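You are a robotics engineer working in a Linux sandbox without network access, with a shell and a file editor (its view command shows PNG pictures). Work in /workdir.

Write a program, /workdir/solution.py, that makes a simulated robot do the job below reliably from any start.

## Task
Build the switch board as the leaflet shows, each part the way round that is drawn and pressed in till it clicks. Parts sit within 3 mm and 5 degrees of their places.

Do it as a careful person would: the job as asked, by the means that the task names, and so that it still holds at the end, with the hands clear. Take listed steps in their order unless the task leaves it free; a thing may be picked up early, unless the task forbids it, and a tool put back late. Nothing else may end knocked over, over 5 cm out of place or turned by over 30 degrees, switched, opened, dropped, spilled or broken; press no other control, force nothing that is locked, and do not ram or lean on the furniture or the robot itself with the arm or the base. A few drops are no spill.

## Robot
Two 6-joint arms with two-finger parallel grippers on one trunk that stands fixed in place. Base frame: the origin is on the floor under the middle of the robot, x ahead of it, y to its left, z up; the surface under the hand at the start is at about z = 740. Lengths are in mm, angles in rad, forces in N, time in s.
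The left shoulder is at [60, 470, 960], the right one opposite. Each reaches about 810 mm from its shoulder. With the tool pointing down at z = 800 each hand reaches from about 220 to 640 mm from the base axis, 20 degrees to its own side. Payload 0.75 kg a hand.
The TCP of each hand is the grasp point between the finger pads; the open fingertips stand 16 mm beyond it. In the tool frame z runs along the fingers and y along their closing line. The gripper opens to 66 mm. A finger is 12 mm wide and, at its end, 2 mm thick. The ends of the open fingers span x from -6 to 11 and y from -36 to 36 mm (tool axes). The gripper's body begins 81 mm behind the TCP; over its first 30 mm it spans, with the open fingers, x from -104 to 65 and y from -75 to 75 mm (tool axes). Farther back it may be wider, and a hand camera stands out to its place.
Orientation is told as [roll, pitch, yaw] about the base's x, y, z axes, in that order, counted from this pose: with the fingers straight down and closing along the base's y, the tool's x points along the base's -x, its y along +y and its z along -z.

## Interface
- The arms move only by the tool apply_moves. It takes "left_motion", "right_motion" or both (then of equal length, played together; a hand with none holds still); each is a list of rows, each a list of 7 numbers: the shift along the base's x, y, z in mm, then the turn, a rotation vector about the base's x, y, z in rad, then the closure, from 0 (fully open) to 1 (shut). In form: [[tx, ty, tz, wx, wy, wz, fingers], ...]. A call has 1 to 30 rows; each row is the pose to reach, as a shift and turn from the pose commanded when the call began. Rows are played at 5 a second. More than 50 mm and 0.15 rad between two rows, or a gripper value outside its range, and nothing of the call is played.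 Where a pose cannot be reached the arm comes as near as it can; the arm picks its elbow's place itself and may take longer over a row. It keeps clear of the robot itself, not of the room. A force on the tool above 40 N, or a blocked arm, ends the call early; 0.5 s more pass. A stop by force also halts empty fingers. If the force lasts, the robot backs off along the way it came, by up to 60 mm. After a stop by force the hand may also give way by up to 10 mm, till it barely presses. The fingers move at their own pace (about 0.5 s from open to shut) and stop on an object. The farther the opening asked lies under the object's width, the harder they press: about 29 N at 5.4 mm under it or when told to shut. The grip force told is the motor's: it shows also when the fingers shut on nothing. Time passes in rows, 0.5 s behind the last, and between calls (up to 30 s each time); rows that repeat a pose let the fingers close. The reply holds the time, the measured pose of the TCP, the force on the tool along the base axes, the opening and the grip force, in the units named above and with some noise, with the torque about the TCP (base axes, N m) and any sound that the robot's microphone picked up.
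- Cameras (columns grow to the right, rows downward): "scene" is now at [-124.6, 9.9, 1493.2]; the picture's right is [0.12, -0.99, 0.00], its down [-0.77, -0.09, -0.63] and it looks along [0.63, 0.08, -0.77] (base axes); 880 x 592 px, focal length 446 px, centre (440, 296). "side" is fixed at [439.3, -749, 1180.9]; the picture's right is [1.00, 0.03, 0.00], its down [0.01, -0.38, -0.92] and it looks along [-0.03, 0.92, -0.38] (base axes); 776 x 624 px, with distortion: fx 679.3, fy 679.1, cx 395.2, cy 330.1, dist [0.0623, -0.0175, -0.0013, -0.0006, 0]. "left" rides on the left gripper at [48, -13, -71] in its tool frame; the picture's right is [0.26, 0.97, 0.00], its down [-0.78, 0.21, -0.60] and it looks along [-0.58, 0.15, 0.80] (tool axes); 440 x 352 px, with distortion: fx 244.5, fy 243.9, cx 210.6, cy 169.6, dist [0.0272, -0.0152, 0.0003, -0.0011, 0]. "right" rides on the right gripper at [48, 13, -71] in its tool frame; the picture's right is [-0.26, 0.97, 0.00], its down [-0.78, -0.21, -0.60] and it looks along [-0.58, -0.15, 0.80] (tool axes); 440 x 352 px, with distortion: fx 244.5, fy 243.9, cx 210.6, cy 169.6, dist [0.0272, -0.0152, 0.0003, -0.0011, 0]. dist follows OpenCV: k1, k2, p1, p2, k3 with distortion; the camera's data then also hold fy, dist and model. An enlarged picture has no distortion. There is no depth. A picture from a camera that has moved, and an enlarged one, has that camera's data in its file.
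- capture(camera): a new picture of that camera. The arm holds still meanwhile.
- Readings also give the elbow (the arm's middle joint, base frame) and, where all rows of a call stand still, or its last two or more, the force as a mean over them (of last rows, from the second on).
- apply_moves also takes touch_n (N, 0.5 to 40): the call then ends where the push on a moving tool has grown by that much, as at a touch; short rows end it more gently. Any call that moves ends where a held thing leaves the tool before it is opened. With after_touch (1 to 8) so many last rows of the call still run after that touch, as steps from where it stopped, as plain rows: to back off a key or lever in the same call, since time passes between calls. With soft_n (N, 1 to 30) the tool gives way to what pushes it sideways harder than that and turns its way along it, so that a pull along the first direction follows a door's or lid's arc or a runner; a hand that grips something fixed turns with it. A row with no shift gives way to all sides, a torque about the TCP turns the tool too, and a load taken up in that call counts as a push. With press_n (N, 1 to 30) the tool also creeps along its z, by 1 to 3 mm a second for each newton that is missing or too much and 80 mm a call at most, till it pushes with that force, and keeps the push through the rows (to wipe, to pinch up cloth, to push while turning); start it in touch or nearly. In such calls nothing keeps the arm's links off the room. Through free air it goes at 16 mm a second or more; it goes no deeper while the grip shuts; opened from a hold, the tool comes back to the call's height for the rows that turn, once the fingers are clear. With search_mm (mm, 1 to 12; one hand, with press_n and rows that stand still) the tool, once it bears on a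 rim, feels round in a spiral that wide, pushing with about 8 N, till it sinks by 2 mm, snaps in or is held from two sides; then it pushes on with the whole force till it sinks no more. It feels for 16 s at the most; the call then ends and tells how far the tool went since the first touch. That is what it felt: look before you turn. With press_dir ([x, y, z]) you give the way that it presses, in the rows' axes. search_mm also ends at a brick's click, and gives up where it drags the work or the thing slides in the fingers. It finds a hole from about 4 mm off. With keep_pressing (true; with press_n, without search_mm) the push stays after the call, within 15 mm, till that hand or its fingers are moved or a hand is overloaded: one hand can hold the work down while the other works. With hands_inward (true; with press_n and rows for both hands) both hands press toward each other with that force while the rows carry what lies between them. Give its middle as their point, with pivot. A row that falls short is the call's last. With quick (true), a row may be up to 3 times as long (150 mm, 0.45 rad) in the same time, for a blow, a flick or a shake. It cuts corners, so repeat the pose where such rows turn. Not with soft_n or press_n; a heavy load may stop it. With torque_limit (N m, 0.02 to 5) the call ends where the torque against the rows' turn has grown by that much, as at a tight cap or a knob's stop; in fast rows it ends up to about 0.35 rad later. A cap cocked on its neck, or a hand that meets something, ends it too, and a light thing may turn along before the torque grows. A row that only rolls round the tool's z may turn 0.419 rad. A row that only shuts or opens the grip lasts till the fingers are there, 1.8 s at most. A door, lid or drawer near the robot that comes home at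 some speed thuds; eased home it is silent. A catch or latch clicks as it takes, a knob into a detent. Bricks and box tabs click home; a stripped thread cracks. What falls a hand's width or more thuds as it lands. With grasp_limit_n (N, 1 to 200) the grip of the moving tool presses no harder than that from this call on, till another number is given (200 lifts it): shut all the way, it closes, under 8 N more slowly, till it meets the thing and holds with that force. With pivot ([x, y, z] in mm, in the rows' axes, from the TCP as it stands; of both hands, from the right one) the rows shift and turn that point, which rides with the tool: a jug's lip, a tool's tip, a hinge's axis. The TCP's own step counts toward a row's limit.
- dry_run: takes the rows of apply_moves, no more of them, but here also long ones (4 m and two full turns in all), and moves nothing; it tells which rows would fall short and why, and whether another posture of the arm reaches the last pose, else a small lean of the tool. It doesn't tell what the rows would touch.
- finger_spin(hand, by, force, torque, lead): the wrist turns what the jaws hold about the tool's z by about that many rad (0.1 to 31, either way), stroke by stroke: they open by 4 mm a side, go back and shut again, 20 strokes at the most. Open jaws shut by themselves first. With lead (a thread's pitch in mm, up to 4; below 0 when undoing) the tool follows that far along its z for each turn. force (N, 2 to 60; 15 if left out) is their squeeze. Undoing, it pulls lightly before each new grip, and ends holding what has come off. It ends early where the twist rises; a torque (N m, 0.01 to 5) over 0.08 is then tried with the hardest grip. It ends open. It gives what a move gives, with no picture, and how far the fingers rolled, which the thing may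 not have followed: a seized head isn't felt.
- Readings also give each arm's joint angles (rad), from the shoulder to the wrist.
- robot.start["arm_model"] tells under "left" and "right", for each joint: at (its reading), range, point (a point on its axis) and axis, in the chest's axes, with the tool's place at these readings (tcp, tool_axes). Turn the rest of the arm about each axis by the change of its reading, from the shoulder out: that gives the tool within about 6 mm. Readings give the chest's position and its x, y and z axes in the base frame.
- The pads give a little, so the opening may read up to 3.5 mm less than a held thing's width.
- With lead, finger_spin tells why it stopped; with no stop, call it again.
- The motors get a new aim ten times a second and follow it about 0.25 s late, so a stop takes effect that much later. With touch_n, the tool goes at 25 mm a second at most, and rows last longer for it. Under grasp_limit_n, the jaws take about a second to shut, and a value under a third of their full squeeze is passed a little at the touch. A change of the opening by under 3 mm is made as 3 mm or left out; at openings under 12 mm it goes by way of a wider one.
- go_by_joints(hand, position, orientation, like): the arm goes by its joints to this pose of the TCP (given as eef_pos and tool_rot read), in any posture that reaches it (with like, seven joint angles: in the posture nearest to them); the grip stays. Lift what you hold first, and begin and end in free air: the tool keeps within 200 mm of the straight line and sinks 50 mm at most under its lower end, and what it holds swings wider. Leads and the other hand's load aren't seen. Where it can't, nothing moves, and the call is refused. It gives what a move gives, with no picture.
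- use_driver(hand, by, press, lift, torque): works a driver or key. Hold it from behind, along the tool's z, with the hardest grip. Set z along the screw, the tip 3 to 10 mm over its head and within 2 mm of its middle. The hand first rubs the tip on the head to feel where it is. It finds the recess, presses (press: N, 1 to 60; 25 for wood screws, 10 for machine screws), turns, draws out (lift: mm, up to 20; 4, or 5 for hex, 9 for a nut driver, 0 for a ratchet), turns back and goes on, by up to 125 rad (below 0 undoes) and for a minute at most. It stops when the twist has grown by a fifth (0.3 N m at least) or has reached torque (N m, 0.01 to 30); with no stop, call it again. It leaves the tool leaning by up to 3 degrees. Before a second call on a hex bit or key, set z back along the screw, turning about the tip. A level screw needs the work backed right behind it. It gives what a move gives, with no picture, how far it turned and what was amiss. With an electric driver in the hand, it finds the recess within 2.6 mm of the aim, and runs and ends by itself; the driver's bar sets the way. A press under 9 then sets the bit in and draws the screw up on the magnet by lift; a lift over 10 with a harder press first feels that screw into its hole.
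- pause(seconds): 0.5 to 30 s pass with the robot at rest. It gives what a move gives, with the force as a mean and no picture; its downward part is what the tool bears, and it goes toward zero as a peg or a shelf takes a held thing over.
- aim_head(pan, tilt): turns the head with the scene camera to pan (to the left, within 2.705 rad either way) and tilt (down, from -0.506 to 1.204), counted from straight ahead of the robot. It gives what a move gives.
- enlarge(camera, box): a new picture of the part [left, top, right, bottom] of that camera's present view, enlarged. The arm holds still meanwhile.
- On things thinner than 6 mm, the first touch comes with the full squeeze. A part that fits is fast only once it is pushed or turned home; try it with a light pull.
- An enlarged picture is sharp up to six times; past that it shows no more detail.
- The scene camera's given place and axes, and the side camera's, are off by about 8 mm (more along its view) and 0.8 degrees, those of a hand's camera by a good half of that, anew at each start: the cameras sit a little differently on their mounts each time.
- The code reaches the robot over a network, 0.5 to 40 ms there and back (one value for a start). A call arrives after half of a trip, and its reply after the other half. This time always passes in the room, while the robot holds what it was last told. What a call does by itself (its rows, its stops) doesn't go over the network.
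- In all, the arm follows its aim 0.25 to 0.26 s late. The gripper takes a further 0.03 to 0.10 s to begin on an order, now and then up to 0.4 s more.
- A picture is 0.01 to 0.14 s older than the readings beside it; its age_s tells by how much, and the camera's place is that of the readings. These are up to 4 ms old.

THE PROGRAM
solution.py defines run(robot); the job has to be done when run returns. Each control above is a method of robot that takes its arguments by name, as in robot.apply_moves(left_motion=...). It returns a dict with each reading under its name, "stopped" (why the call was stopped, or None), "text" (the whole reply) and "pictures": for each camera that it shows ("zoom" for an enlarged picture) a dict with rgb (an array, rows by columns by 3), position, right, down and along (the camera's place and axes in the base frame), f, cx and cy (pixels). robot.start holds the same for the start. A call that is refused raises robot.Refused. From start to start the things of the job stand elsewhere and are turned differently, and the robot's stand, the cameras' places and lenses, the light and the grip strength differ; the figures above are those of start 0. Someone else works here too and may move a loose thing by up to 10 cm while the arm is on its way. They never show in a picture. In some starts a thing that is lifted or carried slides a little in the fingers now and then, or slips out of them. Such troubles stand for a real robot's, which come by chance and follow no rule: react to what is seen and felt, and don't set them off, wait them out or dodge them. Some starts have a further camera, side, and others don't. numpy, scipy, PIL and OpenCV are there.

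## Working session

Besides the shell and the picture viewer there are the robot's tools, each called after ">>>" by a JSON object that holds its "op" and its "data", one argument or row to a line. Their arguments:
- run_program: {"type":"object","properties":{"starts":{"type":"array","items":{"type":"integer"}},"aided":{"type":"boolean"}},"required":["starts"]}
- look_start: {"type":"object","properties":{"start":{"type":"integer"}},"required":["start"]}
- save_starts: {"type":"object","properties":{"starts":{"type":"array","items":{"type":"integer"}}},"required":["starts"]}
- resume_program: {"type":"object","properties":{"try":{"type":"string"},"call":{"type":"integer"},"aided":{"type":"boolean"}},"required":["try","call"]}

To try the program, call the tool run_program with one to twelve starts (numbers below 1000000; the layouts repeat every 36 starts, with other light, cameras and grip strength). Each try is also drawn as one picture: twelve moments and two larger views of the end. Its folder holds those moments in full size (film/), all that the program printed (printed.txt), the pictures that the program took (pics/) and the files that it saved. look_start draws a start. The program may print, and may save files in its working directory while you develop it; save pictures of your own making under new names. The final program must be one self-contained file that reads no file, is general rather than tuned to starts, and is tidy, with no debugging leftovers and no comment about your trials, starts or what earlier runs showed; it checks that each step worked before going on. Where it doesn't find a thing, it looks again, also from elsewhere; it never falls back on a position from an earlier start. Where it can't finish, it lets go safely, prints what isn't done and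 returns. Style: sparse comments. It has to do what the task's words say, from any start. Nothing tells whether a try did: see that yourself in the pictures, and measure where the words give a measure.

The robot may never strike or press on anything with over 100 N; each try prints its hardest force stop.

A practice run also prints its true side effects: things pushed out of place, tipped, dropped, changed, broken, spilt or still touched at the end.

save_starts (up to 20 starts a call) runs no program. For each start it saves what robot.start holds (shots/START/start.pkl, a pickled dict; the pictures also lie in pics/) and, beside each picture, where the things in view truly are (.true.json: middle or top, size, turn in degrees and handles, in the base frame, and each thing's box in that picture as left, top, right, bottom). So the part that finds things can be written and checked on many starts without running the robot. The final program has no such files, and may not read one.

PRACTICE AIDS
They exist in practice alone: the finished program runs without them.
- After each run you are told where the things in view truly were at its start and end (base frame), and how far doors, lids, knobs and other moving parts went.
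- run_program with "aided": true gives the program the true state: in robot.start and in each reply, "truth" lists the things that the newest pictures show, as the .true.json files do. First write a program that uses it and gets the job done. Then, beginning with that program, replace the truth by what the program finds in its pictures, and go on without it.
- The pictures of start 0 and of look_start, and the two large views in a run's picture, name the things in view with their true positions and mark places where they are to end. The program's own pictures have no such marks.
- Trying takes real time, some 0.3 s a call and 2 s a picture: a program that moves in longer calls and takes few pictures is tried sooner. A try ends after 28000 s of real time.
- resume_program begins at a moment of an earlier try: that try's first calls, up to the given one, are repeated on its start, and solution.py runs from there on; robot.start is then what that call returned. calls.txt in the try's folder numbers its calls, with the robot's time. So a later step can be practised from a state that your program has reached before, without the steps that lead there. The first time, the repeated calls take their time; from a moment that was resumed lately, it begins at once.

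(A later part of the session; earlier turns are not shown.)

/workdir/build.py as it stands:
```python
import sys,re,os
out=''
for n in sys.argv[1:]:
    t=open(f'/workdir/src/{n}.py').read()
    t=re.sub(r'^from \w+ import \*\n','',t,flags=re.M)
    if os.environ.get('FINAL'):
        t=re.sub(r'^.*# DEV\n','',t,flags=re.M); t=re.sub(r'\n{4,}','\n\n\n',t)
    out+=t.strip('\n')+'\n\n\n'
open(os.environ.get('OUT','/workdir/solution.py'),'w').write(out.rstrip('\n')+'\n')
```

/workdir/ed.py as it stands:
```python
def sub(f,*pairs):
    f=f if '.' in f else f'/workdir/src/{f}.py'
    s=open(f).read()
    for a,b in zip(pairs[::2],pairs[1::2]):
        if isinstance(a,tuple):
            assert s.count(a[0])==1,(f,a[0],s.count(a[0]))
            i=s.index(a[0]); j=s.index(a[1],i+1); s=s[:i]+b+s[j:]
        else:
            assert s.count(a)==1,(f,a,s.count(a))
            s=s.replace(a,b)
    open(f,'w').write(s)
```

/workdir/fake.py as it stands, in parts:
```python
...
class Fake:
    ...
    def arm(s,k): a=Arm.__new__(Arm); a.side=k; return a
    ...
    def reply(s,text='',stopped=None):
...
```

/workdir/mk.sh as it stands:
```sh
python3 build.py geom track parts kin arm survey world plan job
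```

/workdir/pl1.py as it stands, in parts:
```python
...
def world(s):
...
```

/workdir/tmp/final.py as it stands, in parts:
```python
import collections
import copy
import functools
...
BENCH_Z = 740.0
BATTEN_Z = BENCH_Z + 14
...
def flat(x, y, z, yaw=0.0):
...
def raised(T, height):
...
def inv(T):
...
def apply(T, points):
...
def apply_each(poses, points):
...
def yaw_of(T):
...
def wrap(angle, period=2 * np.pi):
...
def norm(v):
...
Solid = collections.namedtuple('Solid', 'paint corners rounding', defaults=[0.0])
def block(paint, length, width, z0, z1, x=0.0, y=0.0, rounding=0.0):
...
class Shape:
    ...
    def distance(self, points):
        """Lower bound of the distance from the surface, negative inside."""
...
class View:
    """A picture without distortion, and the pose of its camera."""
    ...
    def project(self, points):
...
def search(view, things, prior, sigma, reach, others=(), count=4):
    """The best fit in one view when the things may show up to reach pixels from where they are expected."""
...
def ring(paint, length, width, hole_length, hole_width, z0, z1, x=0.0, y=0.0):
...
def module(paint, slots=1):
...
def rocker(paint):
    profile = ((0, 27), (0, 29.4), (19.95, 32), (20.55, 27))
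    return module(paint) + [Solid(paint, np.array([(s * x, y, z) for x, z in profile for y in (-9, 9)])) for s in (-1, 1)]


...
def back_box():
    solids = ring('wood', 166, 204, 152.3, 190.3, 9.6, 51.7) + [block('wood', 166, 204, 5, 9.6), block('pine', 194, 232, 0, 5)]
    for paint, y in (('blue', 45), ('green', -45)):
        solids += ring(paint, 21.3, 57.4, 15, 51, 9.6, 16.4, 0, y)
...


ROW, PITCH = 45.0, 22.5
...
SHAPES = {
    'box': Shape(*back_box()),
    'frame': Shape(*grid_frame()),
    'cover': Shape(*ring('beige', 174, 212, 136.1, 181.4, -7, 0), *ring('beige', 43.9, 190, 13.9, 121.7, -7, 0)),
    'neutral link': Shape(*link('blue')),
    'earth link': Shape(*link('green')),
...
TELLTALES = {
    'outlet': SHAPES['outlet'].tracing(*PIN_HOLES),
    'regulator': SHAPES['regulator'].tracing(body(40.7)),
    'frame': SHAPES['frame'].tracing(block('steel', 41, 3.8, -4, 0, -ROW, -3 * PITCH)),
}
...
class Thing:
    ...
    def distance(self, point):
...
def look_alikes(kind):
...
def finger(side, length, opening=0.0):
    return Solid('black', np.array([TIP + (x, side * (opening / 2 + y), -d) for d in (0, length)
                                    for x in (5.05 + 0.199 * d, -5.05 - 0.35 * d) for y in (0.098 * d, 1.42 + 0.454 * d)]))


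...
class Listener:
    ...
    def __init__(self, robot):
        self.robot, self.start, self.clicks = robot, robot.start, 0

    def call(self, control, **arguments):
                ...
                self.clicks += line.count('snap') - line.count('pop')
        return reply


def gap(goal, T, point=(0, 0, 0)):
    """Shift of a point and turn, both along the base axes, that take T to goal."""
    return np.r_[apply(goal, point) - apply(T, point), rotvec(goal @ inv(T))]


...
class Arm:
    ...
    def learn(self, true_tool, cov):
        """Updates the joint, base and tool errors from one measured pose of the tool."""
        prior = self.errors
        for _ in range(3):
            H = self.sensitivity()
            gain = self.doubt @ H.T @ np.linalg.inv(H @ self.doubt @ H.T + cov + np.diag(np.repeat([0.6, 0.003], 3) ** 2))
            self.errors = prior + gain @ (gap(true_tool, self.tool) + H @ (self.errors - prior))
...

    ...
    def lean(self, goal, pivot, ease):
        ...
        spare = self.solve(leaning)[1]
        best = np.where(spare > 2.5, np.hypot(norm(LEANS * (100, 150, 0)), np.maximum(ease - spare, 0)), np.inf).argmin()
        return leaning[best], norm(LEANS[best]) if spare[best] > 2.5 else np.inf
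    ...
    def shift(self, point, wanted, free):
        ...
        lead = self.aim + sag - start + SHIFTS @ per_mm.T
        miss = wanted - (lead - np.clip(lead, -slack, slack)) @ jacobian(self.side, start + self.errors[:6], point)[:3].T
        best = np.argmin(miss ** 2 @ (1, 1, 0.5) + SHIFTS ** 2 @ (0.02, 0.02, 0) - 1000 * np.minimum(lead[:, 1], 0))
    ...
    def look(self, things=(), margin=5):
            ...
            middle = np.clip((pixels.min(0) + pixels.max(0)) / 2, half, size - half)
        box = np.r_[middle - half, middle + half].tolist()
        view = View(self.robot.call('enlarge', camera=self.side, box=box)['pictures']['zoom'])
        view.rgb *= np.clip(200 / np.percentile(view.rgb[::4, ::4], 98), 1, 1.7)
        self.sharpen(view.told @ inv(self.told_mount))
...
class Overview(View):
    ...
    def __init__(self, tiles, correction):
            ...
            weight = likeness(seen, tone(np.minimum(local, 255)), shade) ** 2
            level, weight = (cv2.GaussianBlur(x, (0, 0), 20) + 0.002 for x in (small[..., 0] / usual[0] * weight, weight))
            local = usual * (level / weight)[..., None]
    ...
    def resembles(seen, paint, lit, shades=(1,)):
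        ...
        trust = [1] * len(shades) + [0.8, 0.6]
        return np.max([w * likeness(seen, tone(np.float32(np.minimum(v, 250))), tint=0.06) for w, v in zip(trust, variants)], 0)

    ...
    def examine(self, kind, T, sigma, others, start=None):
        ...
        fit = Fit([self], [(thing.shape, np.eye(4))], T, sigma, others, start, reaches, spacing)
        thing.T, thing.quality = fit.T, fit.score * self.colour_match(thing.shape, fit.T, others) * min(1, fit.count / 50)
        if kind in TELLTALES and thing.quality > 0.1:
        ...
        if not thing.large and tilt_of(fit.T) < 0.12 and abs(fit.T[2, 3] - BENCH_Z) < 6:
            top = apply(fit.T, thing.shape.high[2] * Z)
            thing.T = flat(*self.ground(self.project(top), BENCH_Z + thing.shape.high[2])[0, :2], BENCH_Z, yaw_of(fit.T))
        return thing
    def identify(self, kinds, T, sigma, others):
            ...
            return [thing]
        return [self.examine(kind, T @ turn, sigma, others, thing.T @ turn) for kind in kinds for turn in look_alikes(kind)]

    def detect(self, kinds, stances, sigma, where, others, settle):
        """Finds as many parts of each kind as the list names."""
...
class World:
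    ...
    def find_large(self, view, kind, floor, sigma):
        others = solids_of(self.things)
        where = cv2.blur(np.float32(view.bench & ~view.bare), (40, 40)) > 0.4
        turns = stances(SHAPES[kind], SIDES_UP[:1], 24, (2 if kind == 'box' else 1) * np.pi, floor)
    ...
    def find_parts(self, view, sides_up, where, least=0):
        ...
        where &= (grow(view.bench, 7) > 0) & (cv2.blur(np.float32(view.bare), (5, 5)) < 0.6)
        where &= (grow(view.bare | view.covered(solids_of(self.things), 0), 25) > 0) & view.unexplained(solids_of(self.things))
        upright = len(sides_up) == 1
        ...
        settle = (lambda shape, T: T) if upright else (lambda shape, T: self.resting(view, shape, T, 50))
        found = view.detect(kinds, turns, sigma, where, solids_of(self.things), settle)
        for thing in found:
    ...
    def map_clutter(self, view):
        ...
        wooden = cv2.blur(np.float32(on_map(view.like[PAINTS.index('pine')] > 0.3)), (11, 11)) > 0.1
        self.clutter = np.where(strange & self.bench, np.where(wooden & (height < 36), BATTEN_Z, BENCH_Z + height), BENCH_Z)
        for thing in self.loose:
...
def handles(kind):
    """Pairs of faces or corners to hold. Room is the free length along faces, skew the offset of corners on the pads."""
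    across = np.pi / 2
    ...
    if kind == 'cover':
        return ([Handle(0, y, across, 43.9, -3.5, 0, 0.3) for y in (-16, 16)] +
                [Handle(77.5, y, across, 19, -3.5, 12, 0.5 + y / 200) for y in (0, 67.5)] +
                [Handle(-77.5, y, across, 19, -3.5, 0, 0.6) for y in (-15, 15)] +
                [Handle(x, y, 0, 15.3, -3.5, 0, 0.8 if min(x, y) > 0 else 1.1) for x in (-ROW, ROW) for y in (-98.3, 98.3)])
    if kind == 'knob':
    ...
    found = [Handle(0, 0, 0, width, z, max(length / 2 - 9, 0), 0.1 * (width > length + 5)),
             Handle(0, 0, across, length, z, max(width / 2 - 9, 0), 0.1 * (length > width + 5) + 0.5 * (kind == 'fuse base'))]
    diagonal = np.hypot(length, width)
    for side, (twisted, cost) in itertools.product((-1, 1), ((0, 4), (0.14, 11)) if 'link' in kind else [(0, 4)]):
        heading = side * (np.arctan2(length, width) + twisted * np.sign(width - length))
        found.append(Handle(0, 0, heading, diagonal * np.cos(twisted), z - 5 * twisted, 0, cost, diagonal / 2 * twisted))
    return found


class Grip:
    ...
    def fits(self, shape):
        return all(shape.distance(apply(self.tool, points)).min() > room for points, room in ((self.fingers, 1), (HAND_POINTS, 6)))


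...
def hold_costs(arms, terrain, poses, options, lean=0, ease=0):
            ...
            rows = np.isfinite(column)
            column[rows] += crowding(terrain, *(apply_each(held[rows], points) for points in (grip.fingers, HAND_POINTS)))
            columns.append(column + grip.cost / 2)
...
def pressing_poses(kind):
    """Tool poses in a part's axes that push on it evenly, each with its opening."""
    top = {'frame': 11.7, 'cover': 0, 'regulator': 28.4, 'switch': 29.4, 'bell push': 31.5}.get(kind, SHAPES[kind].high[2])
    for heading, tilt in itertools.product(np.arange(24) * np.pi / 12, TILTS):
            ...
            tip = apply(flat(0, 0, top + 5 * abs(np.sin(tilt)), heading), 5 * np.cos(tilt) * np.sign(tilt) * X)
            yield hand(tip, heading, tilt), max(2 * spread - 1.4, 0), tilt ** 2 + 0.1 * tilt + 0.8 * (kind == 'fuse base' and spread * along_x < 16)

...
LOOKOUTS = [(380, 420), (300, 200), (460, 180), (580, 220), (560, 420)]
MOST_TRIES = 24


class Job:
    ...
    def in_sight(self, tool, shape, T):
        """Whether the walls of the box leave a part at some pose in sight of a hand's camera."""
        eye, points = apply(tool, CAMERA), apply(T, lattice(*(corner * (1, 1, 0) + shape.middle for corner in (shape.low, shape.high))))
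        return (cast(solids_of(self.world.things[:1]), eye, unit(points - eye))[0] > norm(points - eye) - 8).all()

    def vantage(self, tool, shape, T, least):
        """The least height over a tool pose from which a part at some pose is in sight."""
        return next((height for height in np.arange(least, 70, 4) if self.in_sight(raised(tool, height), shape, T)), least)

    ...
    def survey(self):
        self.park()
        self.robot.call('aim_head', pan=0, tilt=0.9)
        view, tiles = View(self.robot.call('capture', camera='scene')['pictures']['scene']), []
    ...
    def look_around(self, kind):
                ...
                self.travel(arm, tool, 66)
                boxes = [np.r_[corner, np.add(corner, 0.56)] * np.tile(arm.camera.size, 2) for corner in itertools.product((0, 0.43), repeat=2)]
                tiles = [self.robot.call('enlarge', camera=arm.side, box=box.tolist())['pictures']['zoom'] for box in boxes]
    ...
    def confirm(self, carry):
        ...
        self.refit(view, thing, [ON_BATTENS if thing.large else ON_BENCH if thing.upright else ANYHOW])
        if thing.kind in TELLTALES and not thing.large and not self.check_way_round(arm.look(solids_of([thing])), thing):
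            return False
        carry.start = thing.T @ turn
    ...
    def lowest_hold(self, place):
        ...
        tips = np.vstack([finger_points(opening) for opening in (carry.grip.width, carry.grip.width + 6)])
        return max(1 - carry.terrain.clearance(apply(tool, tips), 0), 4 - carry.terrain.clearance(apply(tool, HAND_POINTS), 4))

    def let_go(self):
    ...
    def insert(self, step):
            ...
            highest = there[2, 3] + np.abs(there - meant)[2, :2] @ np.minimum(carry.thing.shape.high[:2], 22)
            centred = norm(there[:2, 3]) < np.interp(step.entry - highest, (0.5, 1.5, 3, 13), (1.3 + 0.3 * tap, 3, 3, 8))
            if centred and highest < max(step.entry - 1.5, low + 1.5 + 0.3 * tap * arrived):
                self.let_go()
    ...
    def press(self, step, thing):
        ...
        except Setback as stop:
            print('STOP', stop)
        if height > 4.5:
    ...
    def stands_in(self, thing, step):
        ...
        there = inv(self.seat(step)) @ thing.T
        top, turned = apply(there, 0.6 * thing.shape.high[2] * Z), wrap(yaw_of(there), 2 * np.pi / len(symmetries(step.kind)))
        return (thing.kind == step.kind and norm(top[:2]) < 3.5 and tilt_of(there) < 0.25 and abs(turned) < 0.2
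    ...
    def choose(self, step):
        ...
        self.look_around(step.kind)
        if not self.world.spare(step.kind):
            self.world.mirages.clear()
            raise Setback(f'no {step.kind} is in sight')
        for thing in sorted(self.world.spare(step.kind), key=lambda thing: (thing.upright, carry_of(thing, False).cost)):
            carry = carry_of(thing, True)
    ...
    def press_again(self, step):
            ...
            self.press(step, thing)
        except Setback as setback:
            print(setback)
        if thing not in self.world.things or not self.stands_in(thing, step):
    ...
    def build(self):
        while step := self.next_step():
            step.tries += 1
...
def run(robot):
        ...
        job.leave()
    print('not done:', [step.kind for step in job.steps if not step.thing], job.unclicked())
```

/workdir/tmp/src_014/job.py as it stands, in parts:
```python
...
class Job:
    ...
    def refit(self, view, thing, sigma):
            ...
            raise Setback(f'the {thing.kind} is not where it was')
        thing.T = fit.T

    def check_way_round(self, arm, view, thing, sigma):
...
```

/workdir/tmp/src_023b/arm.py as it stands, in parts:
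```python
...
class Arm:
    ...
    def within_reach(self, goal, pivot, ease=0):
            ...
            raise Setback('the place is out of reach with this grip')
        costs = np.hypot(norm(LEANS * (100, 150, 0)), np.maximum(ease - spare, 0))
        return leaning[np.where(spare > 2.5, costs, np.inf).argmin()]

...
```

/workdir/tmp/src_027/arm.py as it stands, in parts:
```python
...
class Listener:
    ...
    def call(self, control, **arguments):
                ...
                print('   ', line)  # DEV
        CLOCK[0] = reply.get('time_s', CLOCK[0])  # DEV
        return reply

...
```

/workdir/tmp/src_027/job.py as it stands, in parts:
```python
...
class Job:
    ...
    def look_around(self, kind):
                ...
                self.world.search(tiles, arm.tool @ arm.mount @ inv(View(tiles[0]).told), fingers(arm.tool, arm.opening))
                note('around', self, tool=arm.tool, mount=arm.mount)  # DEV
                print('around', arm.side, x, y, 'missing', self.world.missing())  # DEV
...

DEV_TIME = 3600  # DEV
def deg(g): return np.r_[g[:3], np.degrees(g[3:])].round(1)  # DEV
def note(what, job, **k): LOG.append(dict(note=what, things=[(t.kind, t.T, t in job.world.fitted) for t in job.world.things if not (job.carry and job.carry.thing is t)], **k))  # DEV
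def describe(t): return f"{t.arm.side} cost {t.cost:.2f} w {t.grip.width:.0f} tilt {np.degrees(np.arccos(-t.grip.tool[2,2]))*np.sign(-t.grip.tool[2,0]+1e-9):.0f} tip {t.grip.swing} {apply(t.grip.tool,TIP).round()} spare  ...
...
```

View /workdir/tmp/m.png

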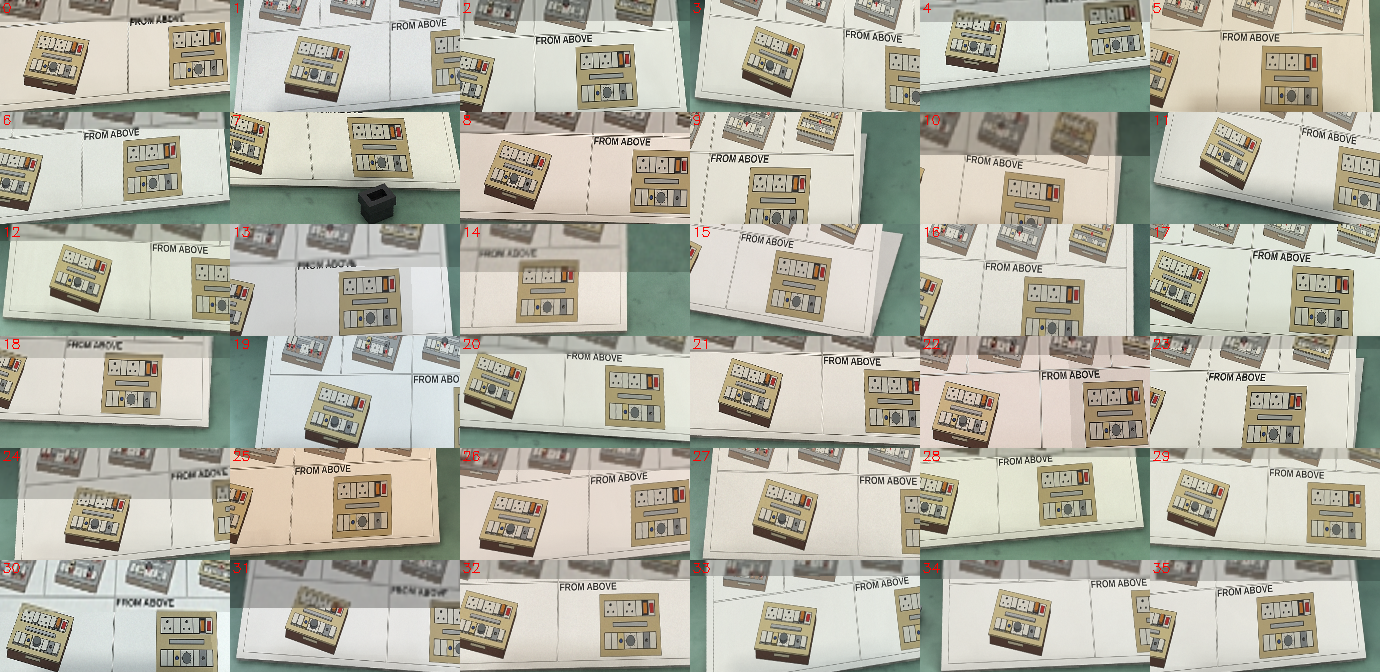

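```bash
cd /workdir && export OMP_NUM_THREADS=1 OPENBLAS_NUM_THREADS=1 && python3 - <<'E'
from ed import sub
sub('geom','import collections\n','''"""Builds the switch board of the leaflet.

The head camera finds the box and the parts by fitting their shapes to its pictures. The hands' cameras correct the
arms' errors and measure each part in the fingers. A part is lowered into its place, let go, and pressed with the
fingertips till it clicks. After any setback the hand is freed and the bench is looked over again.
Lengths are in mm, angles in rad, forces in N; poses are 4 x 4 matrices.
"""
import collections
''')
sub('parts',
"    return module(paint) + [Solid(paint, np.array([(s * x, y, z) for x, z in profile for y in (-9, 9)])) for s in (-1, 1)]",
"    halves = [np.array([(s * x, y, z) for x, z in profile for y in (-9, 9)]) for s in (-1, 1)]\n    return module(paint) + [Solid(paint, half) for half in halves]",
"    solids = ring('wood', 166, 204, 152.3, 190.3, 9.6, 51.7) + [block('wood', 166, 204, 5, 9.6), block('pine', 194, 232, 0, 5)]",
"    solids = ring('wood', 166, 204, 152.3, 190.3, 9.6, 51.7)\n    solids += [block('wood', 166, 204, 5, 9.6), block('pine', 194, 232, 0, 5)]",
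("    return Solid('black', np.array([TIP","\n\n\nFINGERS"),
"""    corners = [TIP + (x, side * (opening / 2 + y), -d) for d in (0, length)
               for x in (5.05 + 0.199 * d, -5.05 - 0.35 * d) for y in (0.098 * d, 1.42 + 0.454 * d)]
    return Solid('black', np.array(corners))""")
sub('arm',
"""        prior = self.errors
        for _ in range(3):""","""        prior, noise = self.errors, cov + np.diag(np.repeat([0.6, 0.003], 3) ** 2)
        for _ in range(3):""",
"H @ self.doubt @ H.T + cov + np.diag(np.repeat([0.6, 0.003], 3) ** 2))","H @ self.doubt @ H.T + noise)",
"        best = np.where(spare > 2.5, np.hypot(norm(LEANS * (100, 150, 0)), np.maximum(ease - spare, 0)), np.inf).argmin()",
"        costs = np.hypot(norm(LEANS * (100, 150, 0)), np.maximum(ease - spare, 0))\n        best = np.where(spare > 2.5, costs, np.inf).argmin()",
"        miss = wanted - (lead - np.clip(lead, -slack, slack)) @ jacobian(self.side, start + self.errors[:6], point)[:3].T",
"        travel = lead - np.clip(lead, -slack, slack)\n        miss = wanted - travel @ jacobian(self.side, start + self.errors[:6], point)[:3].T",
"""        self.robot, self.start, self.clicks = robot, robot.start, 0
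""","""        self.robot, self.start, self.clicks, self.time = robot, robot.start, 0, 0.0
""",
"""        CLOCK[0] = reply.get('time_s', CLOCK[0])  # DEV
""","""        self.time = reply.get('time_s', self.time)
        CLOCK[0] = self.time  # DEV
""")
sub('survey',
"            level, weight = (cv2.GaussianBlur(x, (0, 0), 20) + 0.002 for x in (small[..., 0] / usual[0] * weight, weight))",
"            level = small[..., 0] / usual[0] * weight\n            level, weight = (cv2.GaussianBlur(image, (0, 0), 20) + 0.002 for image in (level, weight))",
"        return np.max([w * likeness(seen, tone(np.float32(np.minimum(v, 250))), tint=0.06) for w, v in zip(trust, variants)], 0)",
"        tones = (tone(np.float32(np.minimum(variant, 250))) for variant in variants)\n        return np.max([weight * likeness(seen, expected, tint=0.06) for weight, expected in zip(trust, tones)], 0)",
"        thing.T, thing.quality = fit.T, fit.score * self.colour_match(thing.shape, fit.T, others) * min(1, fit.count / 50)",
"        thing.T = fit.T\n        thing.quality = fit.score * self.colour_match(thing.shape, fit.T, others) * min(1, fit.count / 50)",
"""            top = apply(fit.T, thing.shape.high[2] * Z)
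            thing.T = flat(*self.ground(self.project(top), BENCH_Z + thing.shape.high[2])[0, :2], BENCH_Z, yaw_of(fit.T))""",
"""            top = self.project(apply(fit.T, thing.shape.high[2] * Z))
            thing.T = flat(*self.ground(top, BENCH_Z + thing.shape.high[2])[0, :2], BENCH_Z, yaw_of(fit.T))""",
"        return [self.examine(kind, T @ turn, sigma, others, thing.T @ turn) for kind in kinds for turn in look_alikes(kind)]",
"        return [self.examine(kind, T @ turn, sigma, others, thing.T @ turn)\n                for kind in kinds for turn in look_alikes(kind)]")
sub('world',
"        where &= (grow(view.bare | view.covered(solids_of(self.things), 0), 25) > 0) & view.unexplained(solids_of(self.things))",
"        others = solids_of(self.things)\n        where &= (grow(view.bare | view.covered(others, 0), 25) > 0) & view.unexplained(others)",
"where, solids_of(self.things), settle)","where, others, settle)",
"        self.clutter = np.where(strange & self.bench, np.where(wooden & (height < 36), BATTEN_Z, BENCH_Z + height), BENCH_Z)",
"        tops = np.where(wooden & (height < 36), BATTEN_Z, BENCH_Z + height)\n        self.clutter = np.where(strange & self.bench, tops, BENCH_Z)")
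sub('plan',
'''    """Pairs of faces or corners to hold. Room is the free length along faces, skew the offset of corners on the pads."""''',
'''    """Pairs of faces or corners to hold. Room is the free length along faces, skew the corners' offset on the pads."""''',
"""        return ([Handle(0, y, across, 43.9""","""        ends = itertools.product((-ROW, ROW), (-98.3, 98.3))
        return ([Handle(0, y, across, 43.9""",
" else 1.1) for x in (-ROW, ROW) for y in (-98.3, 98.3)])"," else 1.1) for x, y in ends])",
"""             Handle(0, 0, across, length, z, max(width / 2 - 9, 0), 0.1 * (length > width + 5) + 0.5 * (kind == 'fuse base'))]""",
"""             Handle(0, 0, across, length, z, max(width / 2 - 9, 0),
                    0.1 * (length > width + 5) + 0.5 * (kind == 'fuse base'))]""",
("    for side, (twisted, cost)","    return found\n"),
"""    for side, (askew, cost) in itertools.product((-1, 1), ((0, 4), (0.14, 11)) if 'link' in kind else [(0, 4)]):
        heading = side * (np.arctan2(length, width) + askew * np.sign(width - length))
        found.append(Handle(0, 0, heading, diagonal * np.cos(askew), z - 5 * askew, 0, cost, diagonal / 2 * askew))
""",
"        return all(shape.distance(apply(self.tool, points)).min() > room for points, room in ((self.fingers, 1), (HAND_POINTS, 6)))",
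"        return all(shape.distance(apply(self.tool, points)).min() > room\n                   for points, room in ((self.fingers, 1), (HAND_POINTS, 6)))",
"*(apply_each(held[rows], points) for points in (grip.fingers, HAND_POINTS)))","apply_each(held[rows], grip.fingers), apply_each(held[rows], HAND_POINTS))",
"    top = {'frame': 11.7, 'cover': 0, 'regulator': 28.4, 'switch': 29.4, 'bell push': 31.5}.get(kind, SHAPES[kind].high[2])",
"    tops = {'frame': 11.7, 'cover': 0, 'regulator': 28.4, 'switch': 29.4, 'bell push': 31.5}\n    top = tops.get(kind, SHAPES[kind].high[2])",
"            yield hand(tip, heading, tilt), max(2 * spread - 1.4, 0), tilt ** 2 + 0.1 * tilt + 0.8 * (kind == 'fuse base' and spread * along_x < 16)",
"            on_thin_walls = kind == 'fuse base' and spread * along_x < 16\n            yield hand(tip, heading, tilt), max(2 * spread - 1.4, 0), tilt ** 2 + 0.1 * tilt + 0.8 * on_thin_walls")
sub('job',
("        eye, points = apply(tool, CAMERA)","\n        return (cast"),
"""        waist = lattice(*(corner * (1, 1, 0) + shape.middle for corner in (shape.low, shape.high)))
        eye, points = apply(tool, CAMERA), apply(T, waist)""",
"        return next((height for height in np.arange(least, 70, 4) if self.in_sight(raised(tool, height), shape, T)), least)",
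"        clear = (height for height in np.arange(least, 70, 4) if self.in_sight(raised(tool, height), shape, T))\n        return next(clear, least)",
("                boxes = [np.r_[corner","                note('around'"),
"""                size, corners = np.tile(arm.camera.size, 2), itertools.product((0, 0.43), repeat=2)
                tiles = [self.robot.enlarge(arm.side, size * (u, v, u + 0.56, v + 0.56)) for u, v in corners]
                LOG.extend(dict(pic=1, tag='tile') for _ in tiles)  # DEV
                correction = arm.tool @ arm.mount @ inv(View(tiles[0]).told)
                self.world.search(tiles, correction, fingers(arm.tool, arm.opening))
""",
"""            box = np.r_[middle - half, middle + half].tolist()
            tiles.append(self.robot.call('enlarge', camera='scene', box=box)['pictures']['zoom'])
""","""            tiles.append(self.robot.enlarge('scene', np.r_[middle - half, middle + half]))
""",
"""        if thing.kind in TELLTALES and not thing.large and not self.check_way_round(arm.look(solids_of([thing])), thing):
            return False""","""        keyed = thing.kind in TELLTALES and not thing.large
        if keyed and not self.check_way_round(arm.look(solids_of([thing])), thing):
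            return False""",
"        return max(1 - carry.terrain.clearance(apply(tool, tips), 0), 4 - carry.terrain.clearance(apply(tool, HAND_POINTS), 4))",
"        return max(1 - carry.terrain.clearance(apply(tool, tips), 0),\n                   4 - carry.terrain.clearance(apply(tool, HAND_POINTS), 4))",
"""            centred = norm(there[:2, 3]) < np.interp(step.entry - highest, (0.5, 1.5, 3, 13), (1.3 + 0.3 * tap, 3, 3, 8))
            if centred and highest""","""            leeway = np.interp(step.entry - highest, (0.5, 1.5, 3, 13), (1.3 + 0.3 * tap, 3, 3, 8))
            if norm(there[:2, 3]) < leeway and highest""",
"        top, turned = apply(there, 0.6 * thing.shape.high[2] * Z), wrap(yaw_of(there), 2 * np.pi / len(symmetries(step.kind)))",
"        top = apply(there, 0.6 * thing.shape.high[2] * Z)\n        turned = wrap(yaw_of(there), 2 * np.pi / len(symmetries(step.kind)))",
"""        if not self.world.spare(step.kind):
            self.world.mirages""","""        spare = self.world.spare(step.kind)
        if not spare:
            self.world.mirages""",
"sorted(self.world.spare(step.kind), key","sorted(spare, key",
"            print('STOP', stop)","            print('STOP', end=' ')  # DEV\n            print(stop)",
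"""            except Setback as setback:
                print('SETBACK', setback)""","""            except MISHAPS as setback:
                if not isinstance(setback, Setback): import traceback; print(traceback.format_exc())  # DEV
                print('SETBACK', end=' ')  # DEV
                print(setback)""",
"""                self.park()
            except Setback as setback:""","""                self.park()
            except MISHAPS as setback:""",
"MOST_TRIES = 24\n","MOST_TRIES, MOST_SECONDS = 24, 7000\nMISHAPS = (Setback, ValueError, IndexError, cv2.error)\n",
"        while step := self.next_step():","        while (step := self.next_step()) and self.robot.time < MOST_SECONDS:",
"""

DEV_TIME = 3600""","""
    def report(self):
        left = [step.kind for step in self.steps if not step.thing]
        if left:
            print('Not done, still to be fitted:', ', '.join(left))
        elif self.unclicked() > 0:
            print('Not done: all parts are in their places, but one was heard to pop out and not to click in again.')
        else:
            print('All parts have clicked in.')


DEV_TIME = 3600""",
"job.steps if not step.thing], job.unclicked())","job.steps if not step.thing], job.unclicked())  # DEV\n    job.report()")
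sub('arm',"""        return reply


def gap""","""        return reply

    def enlarge(self, camera, box):
        return self.call('enlarge', camera=camera, box=box.tolist())['pictures']['zoom']


def gap""",
"""        box = np.r_[middle - half, middle + half].tolist()
        view = View(self.robot.call('enlarge', camera=self.side, box=box)['pictures']['zoom'])
""","""        view = View(self.robot.enlarge(self.side, np.r_[middle - half, middle + half]))
""")
E
FINAL=1 OUT=tmp/final.py sh mk.sh; awk 'length>120' tmp/final.py; tail -32 tmp/final.py; sh mk.sh; python3 fake.py 13 1 | tail -4
```

```text
        """Bears down with a force on the vertical through a pose, leading against the wrist's pull toward the shoulder."""
            except MISHAPS as setback:
                print(setback)
                self.upset = True
                step.setbacks += 1
                for arm in self.arms * (step.setbacks % 3 == 0):
                    arm.suspect = True

    def leave(self):
        for _ in range(3):
            try:
                self.free_hand()
                self.park()
            except MISHAPS as setback:
                print(setback)

    def report(self):
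        left = [step.kind for step in self.steps if not step.thing]
        if left:
            print('Not done, still to be fitted:', ', '.join(left))
        elif self.unclicked() > 0:
            print('Not done: all parts are in their places, but one was heard to pop out and not to click in again.')
        else:
            print('All parts have clicked in.')


def run(robot):
    job = Job(robot)
    try:
        job.build()
    finally:
        job.leave()
    job.report()
MB 341 cpu 119 t 1288.2
not done: [] 0
All parts have clicked in.
1288.2000000001083
```

```bash
cd /workdir && python3 - <<'E'
from ed import sub
sub('arm','''Bears down with a force on the vertical through a pose, leading against the wrist's pull toward the shoulder.''','''Bears down with a force on the vertical through a pose, leading against the drift toward the shoulder.''')
E
sh mk.sh; rm -rf tmp/src_028; cp -r src tmp/src_028
```

```text
(no output)
```

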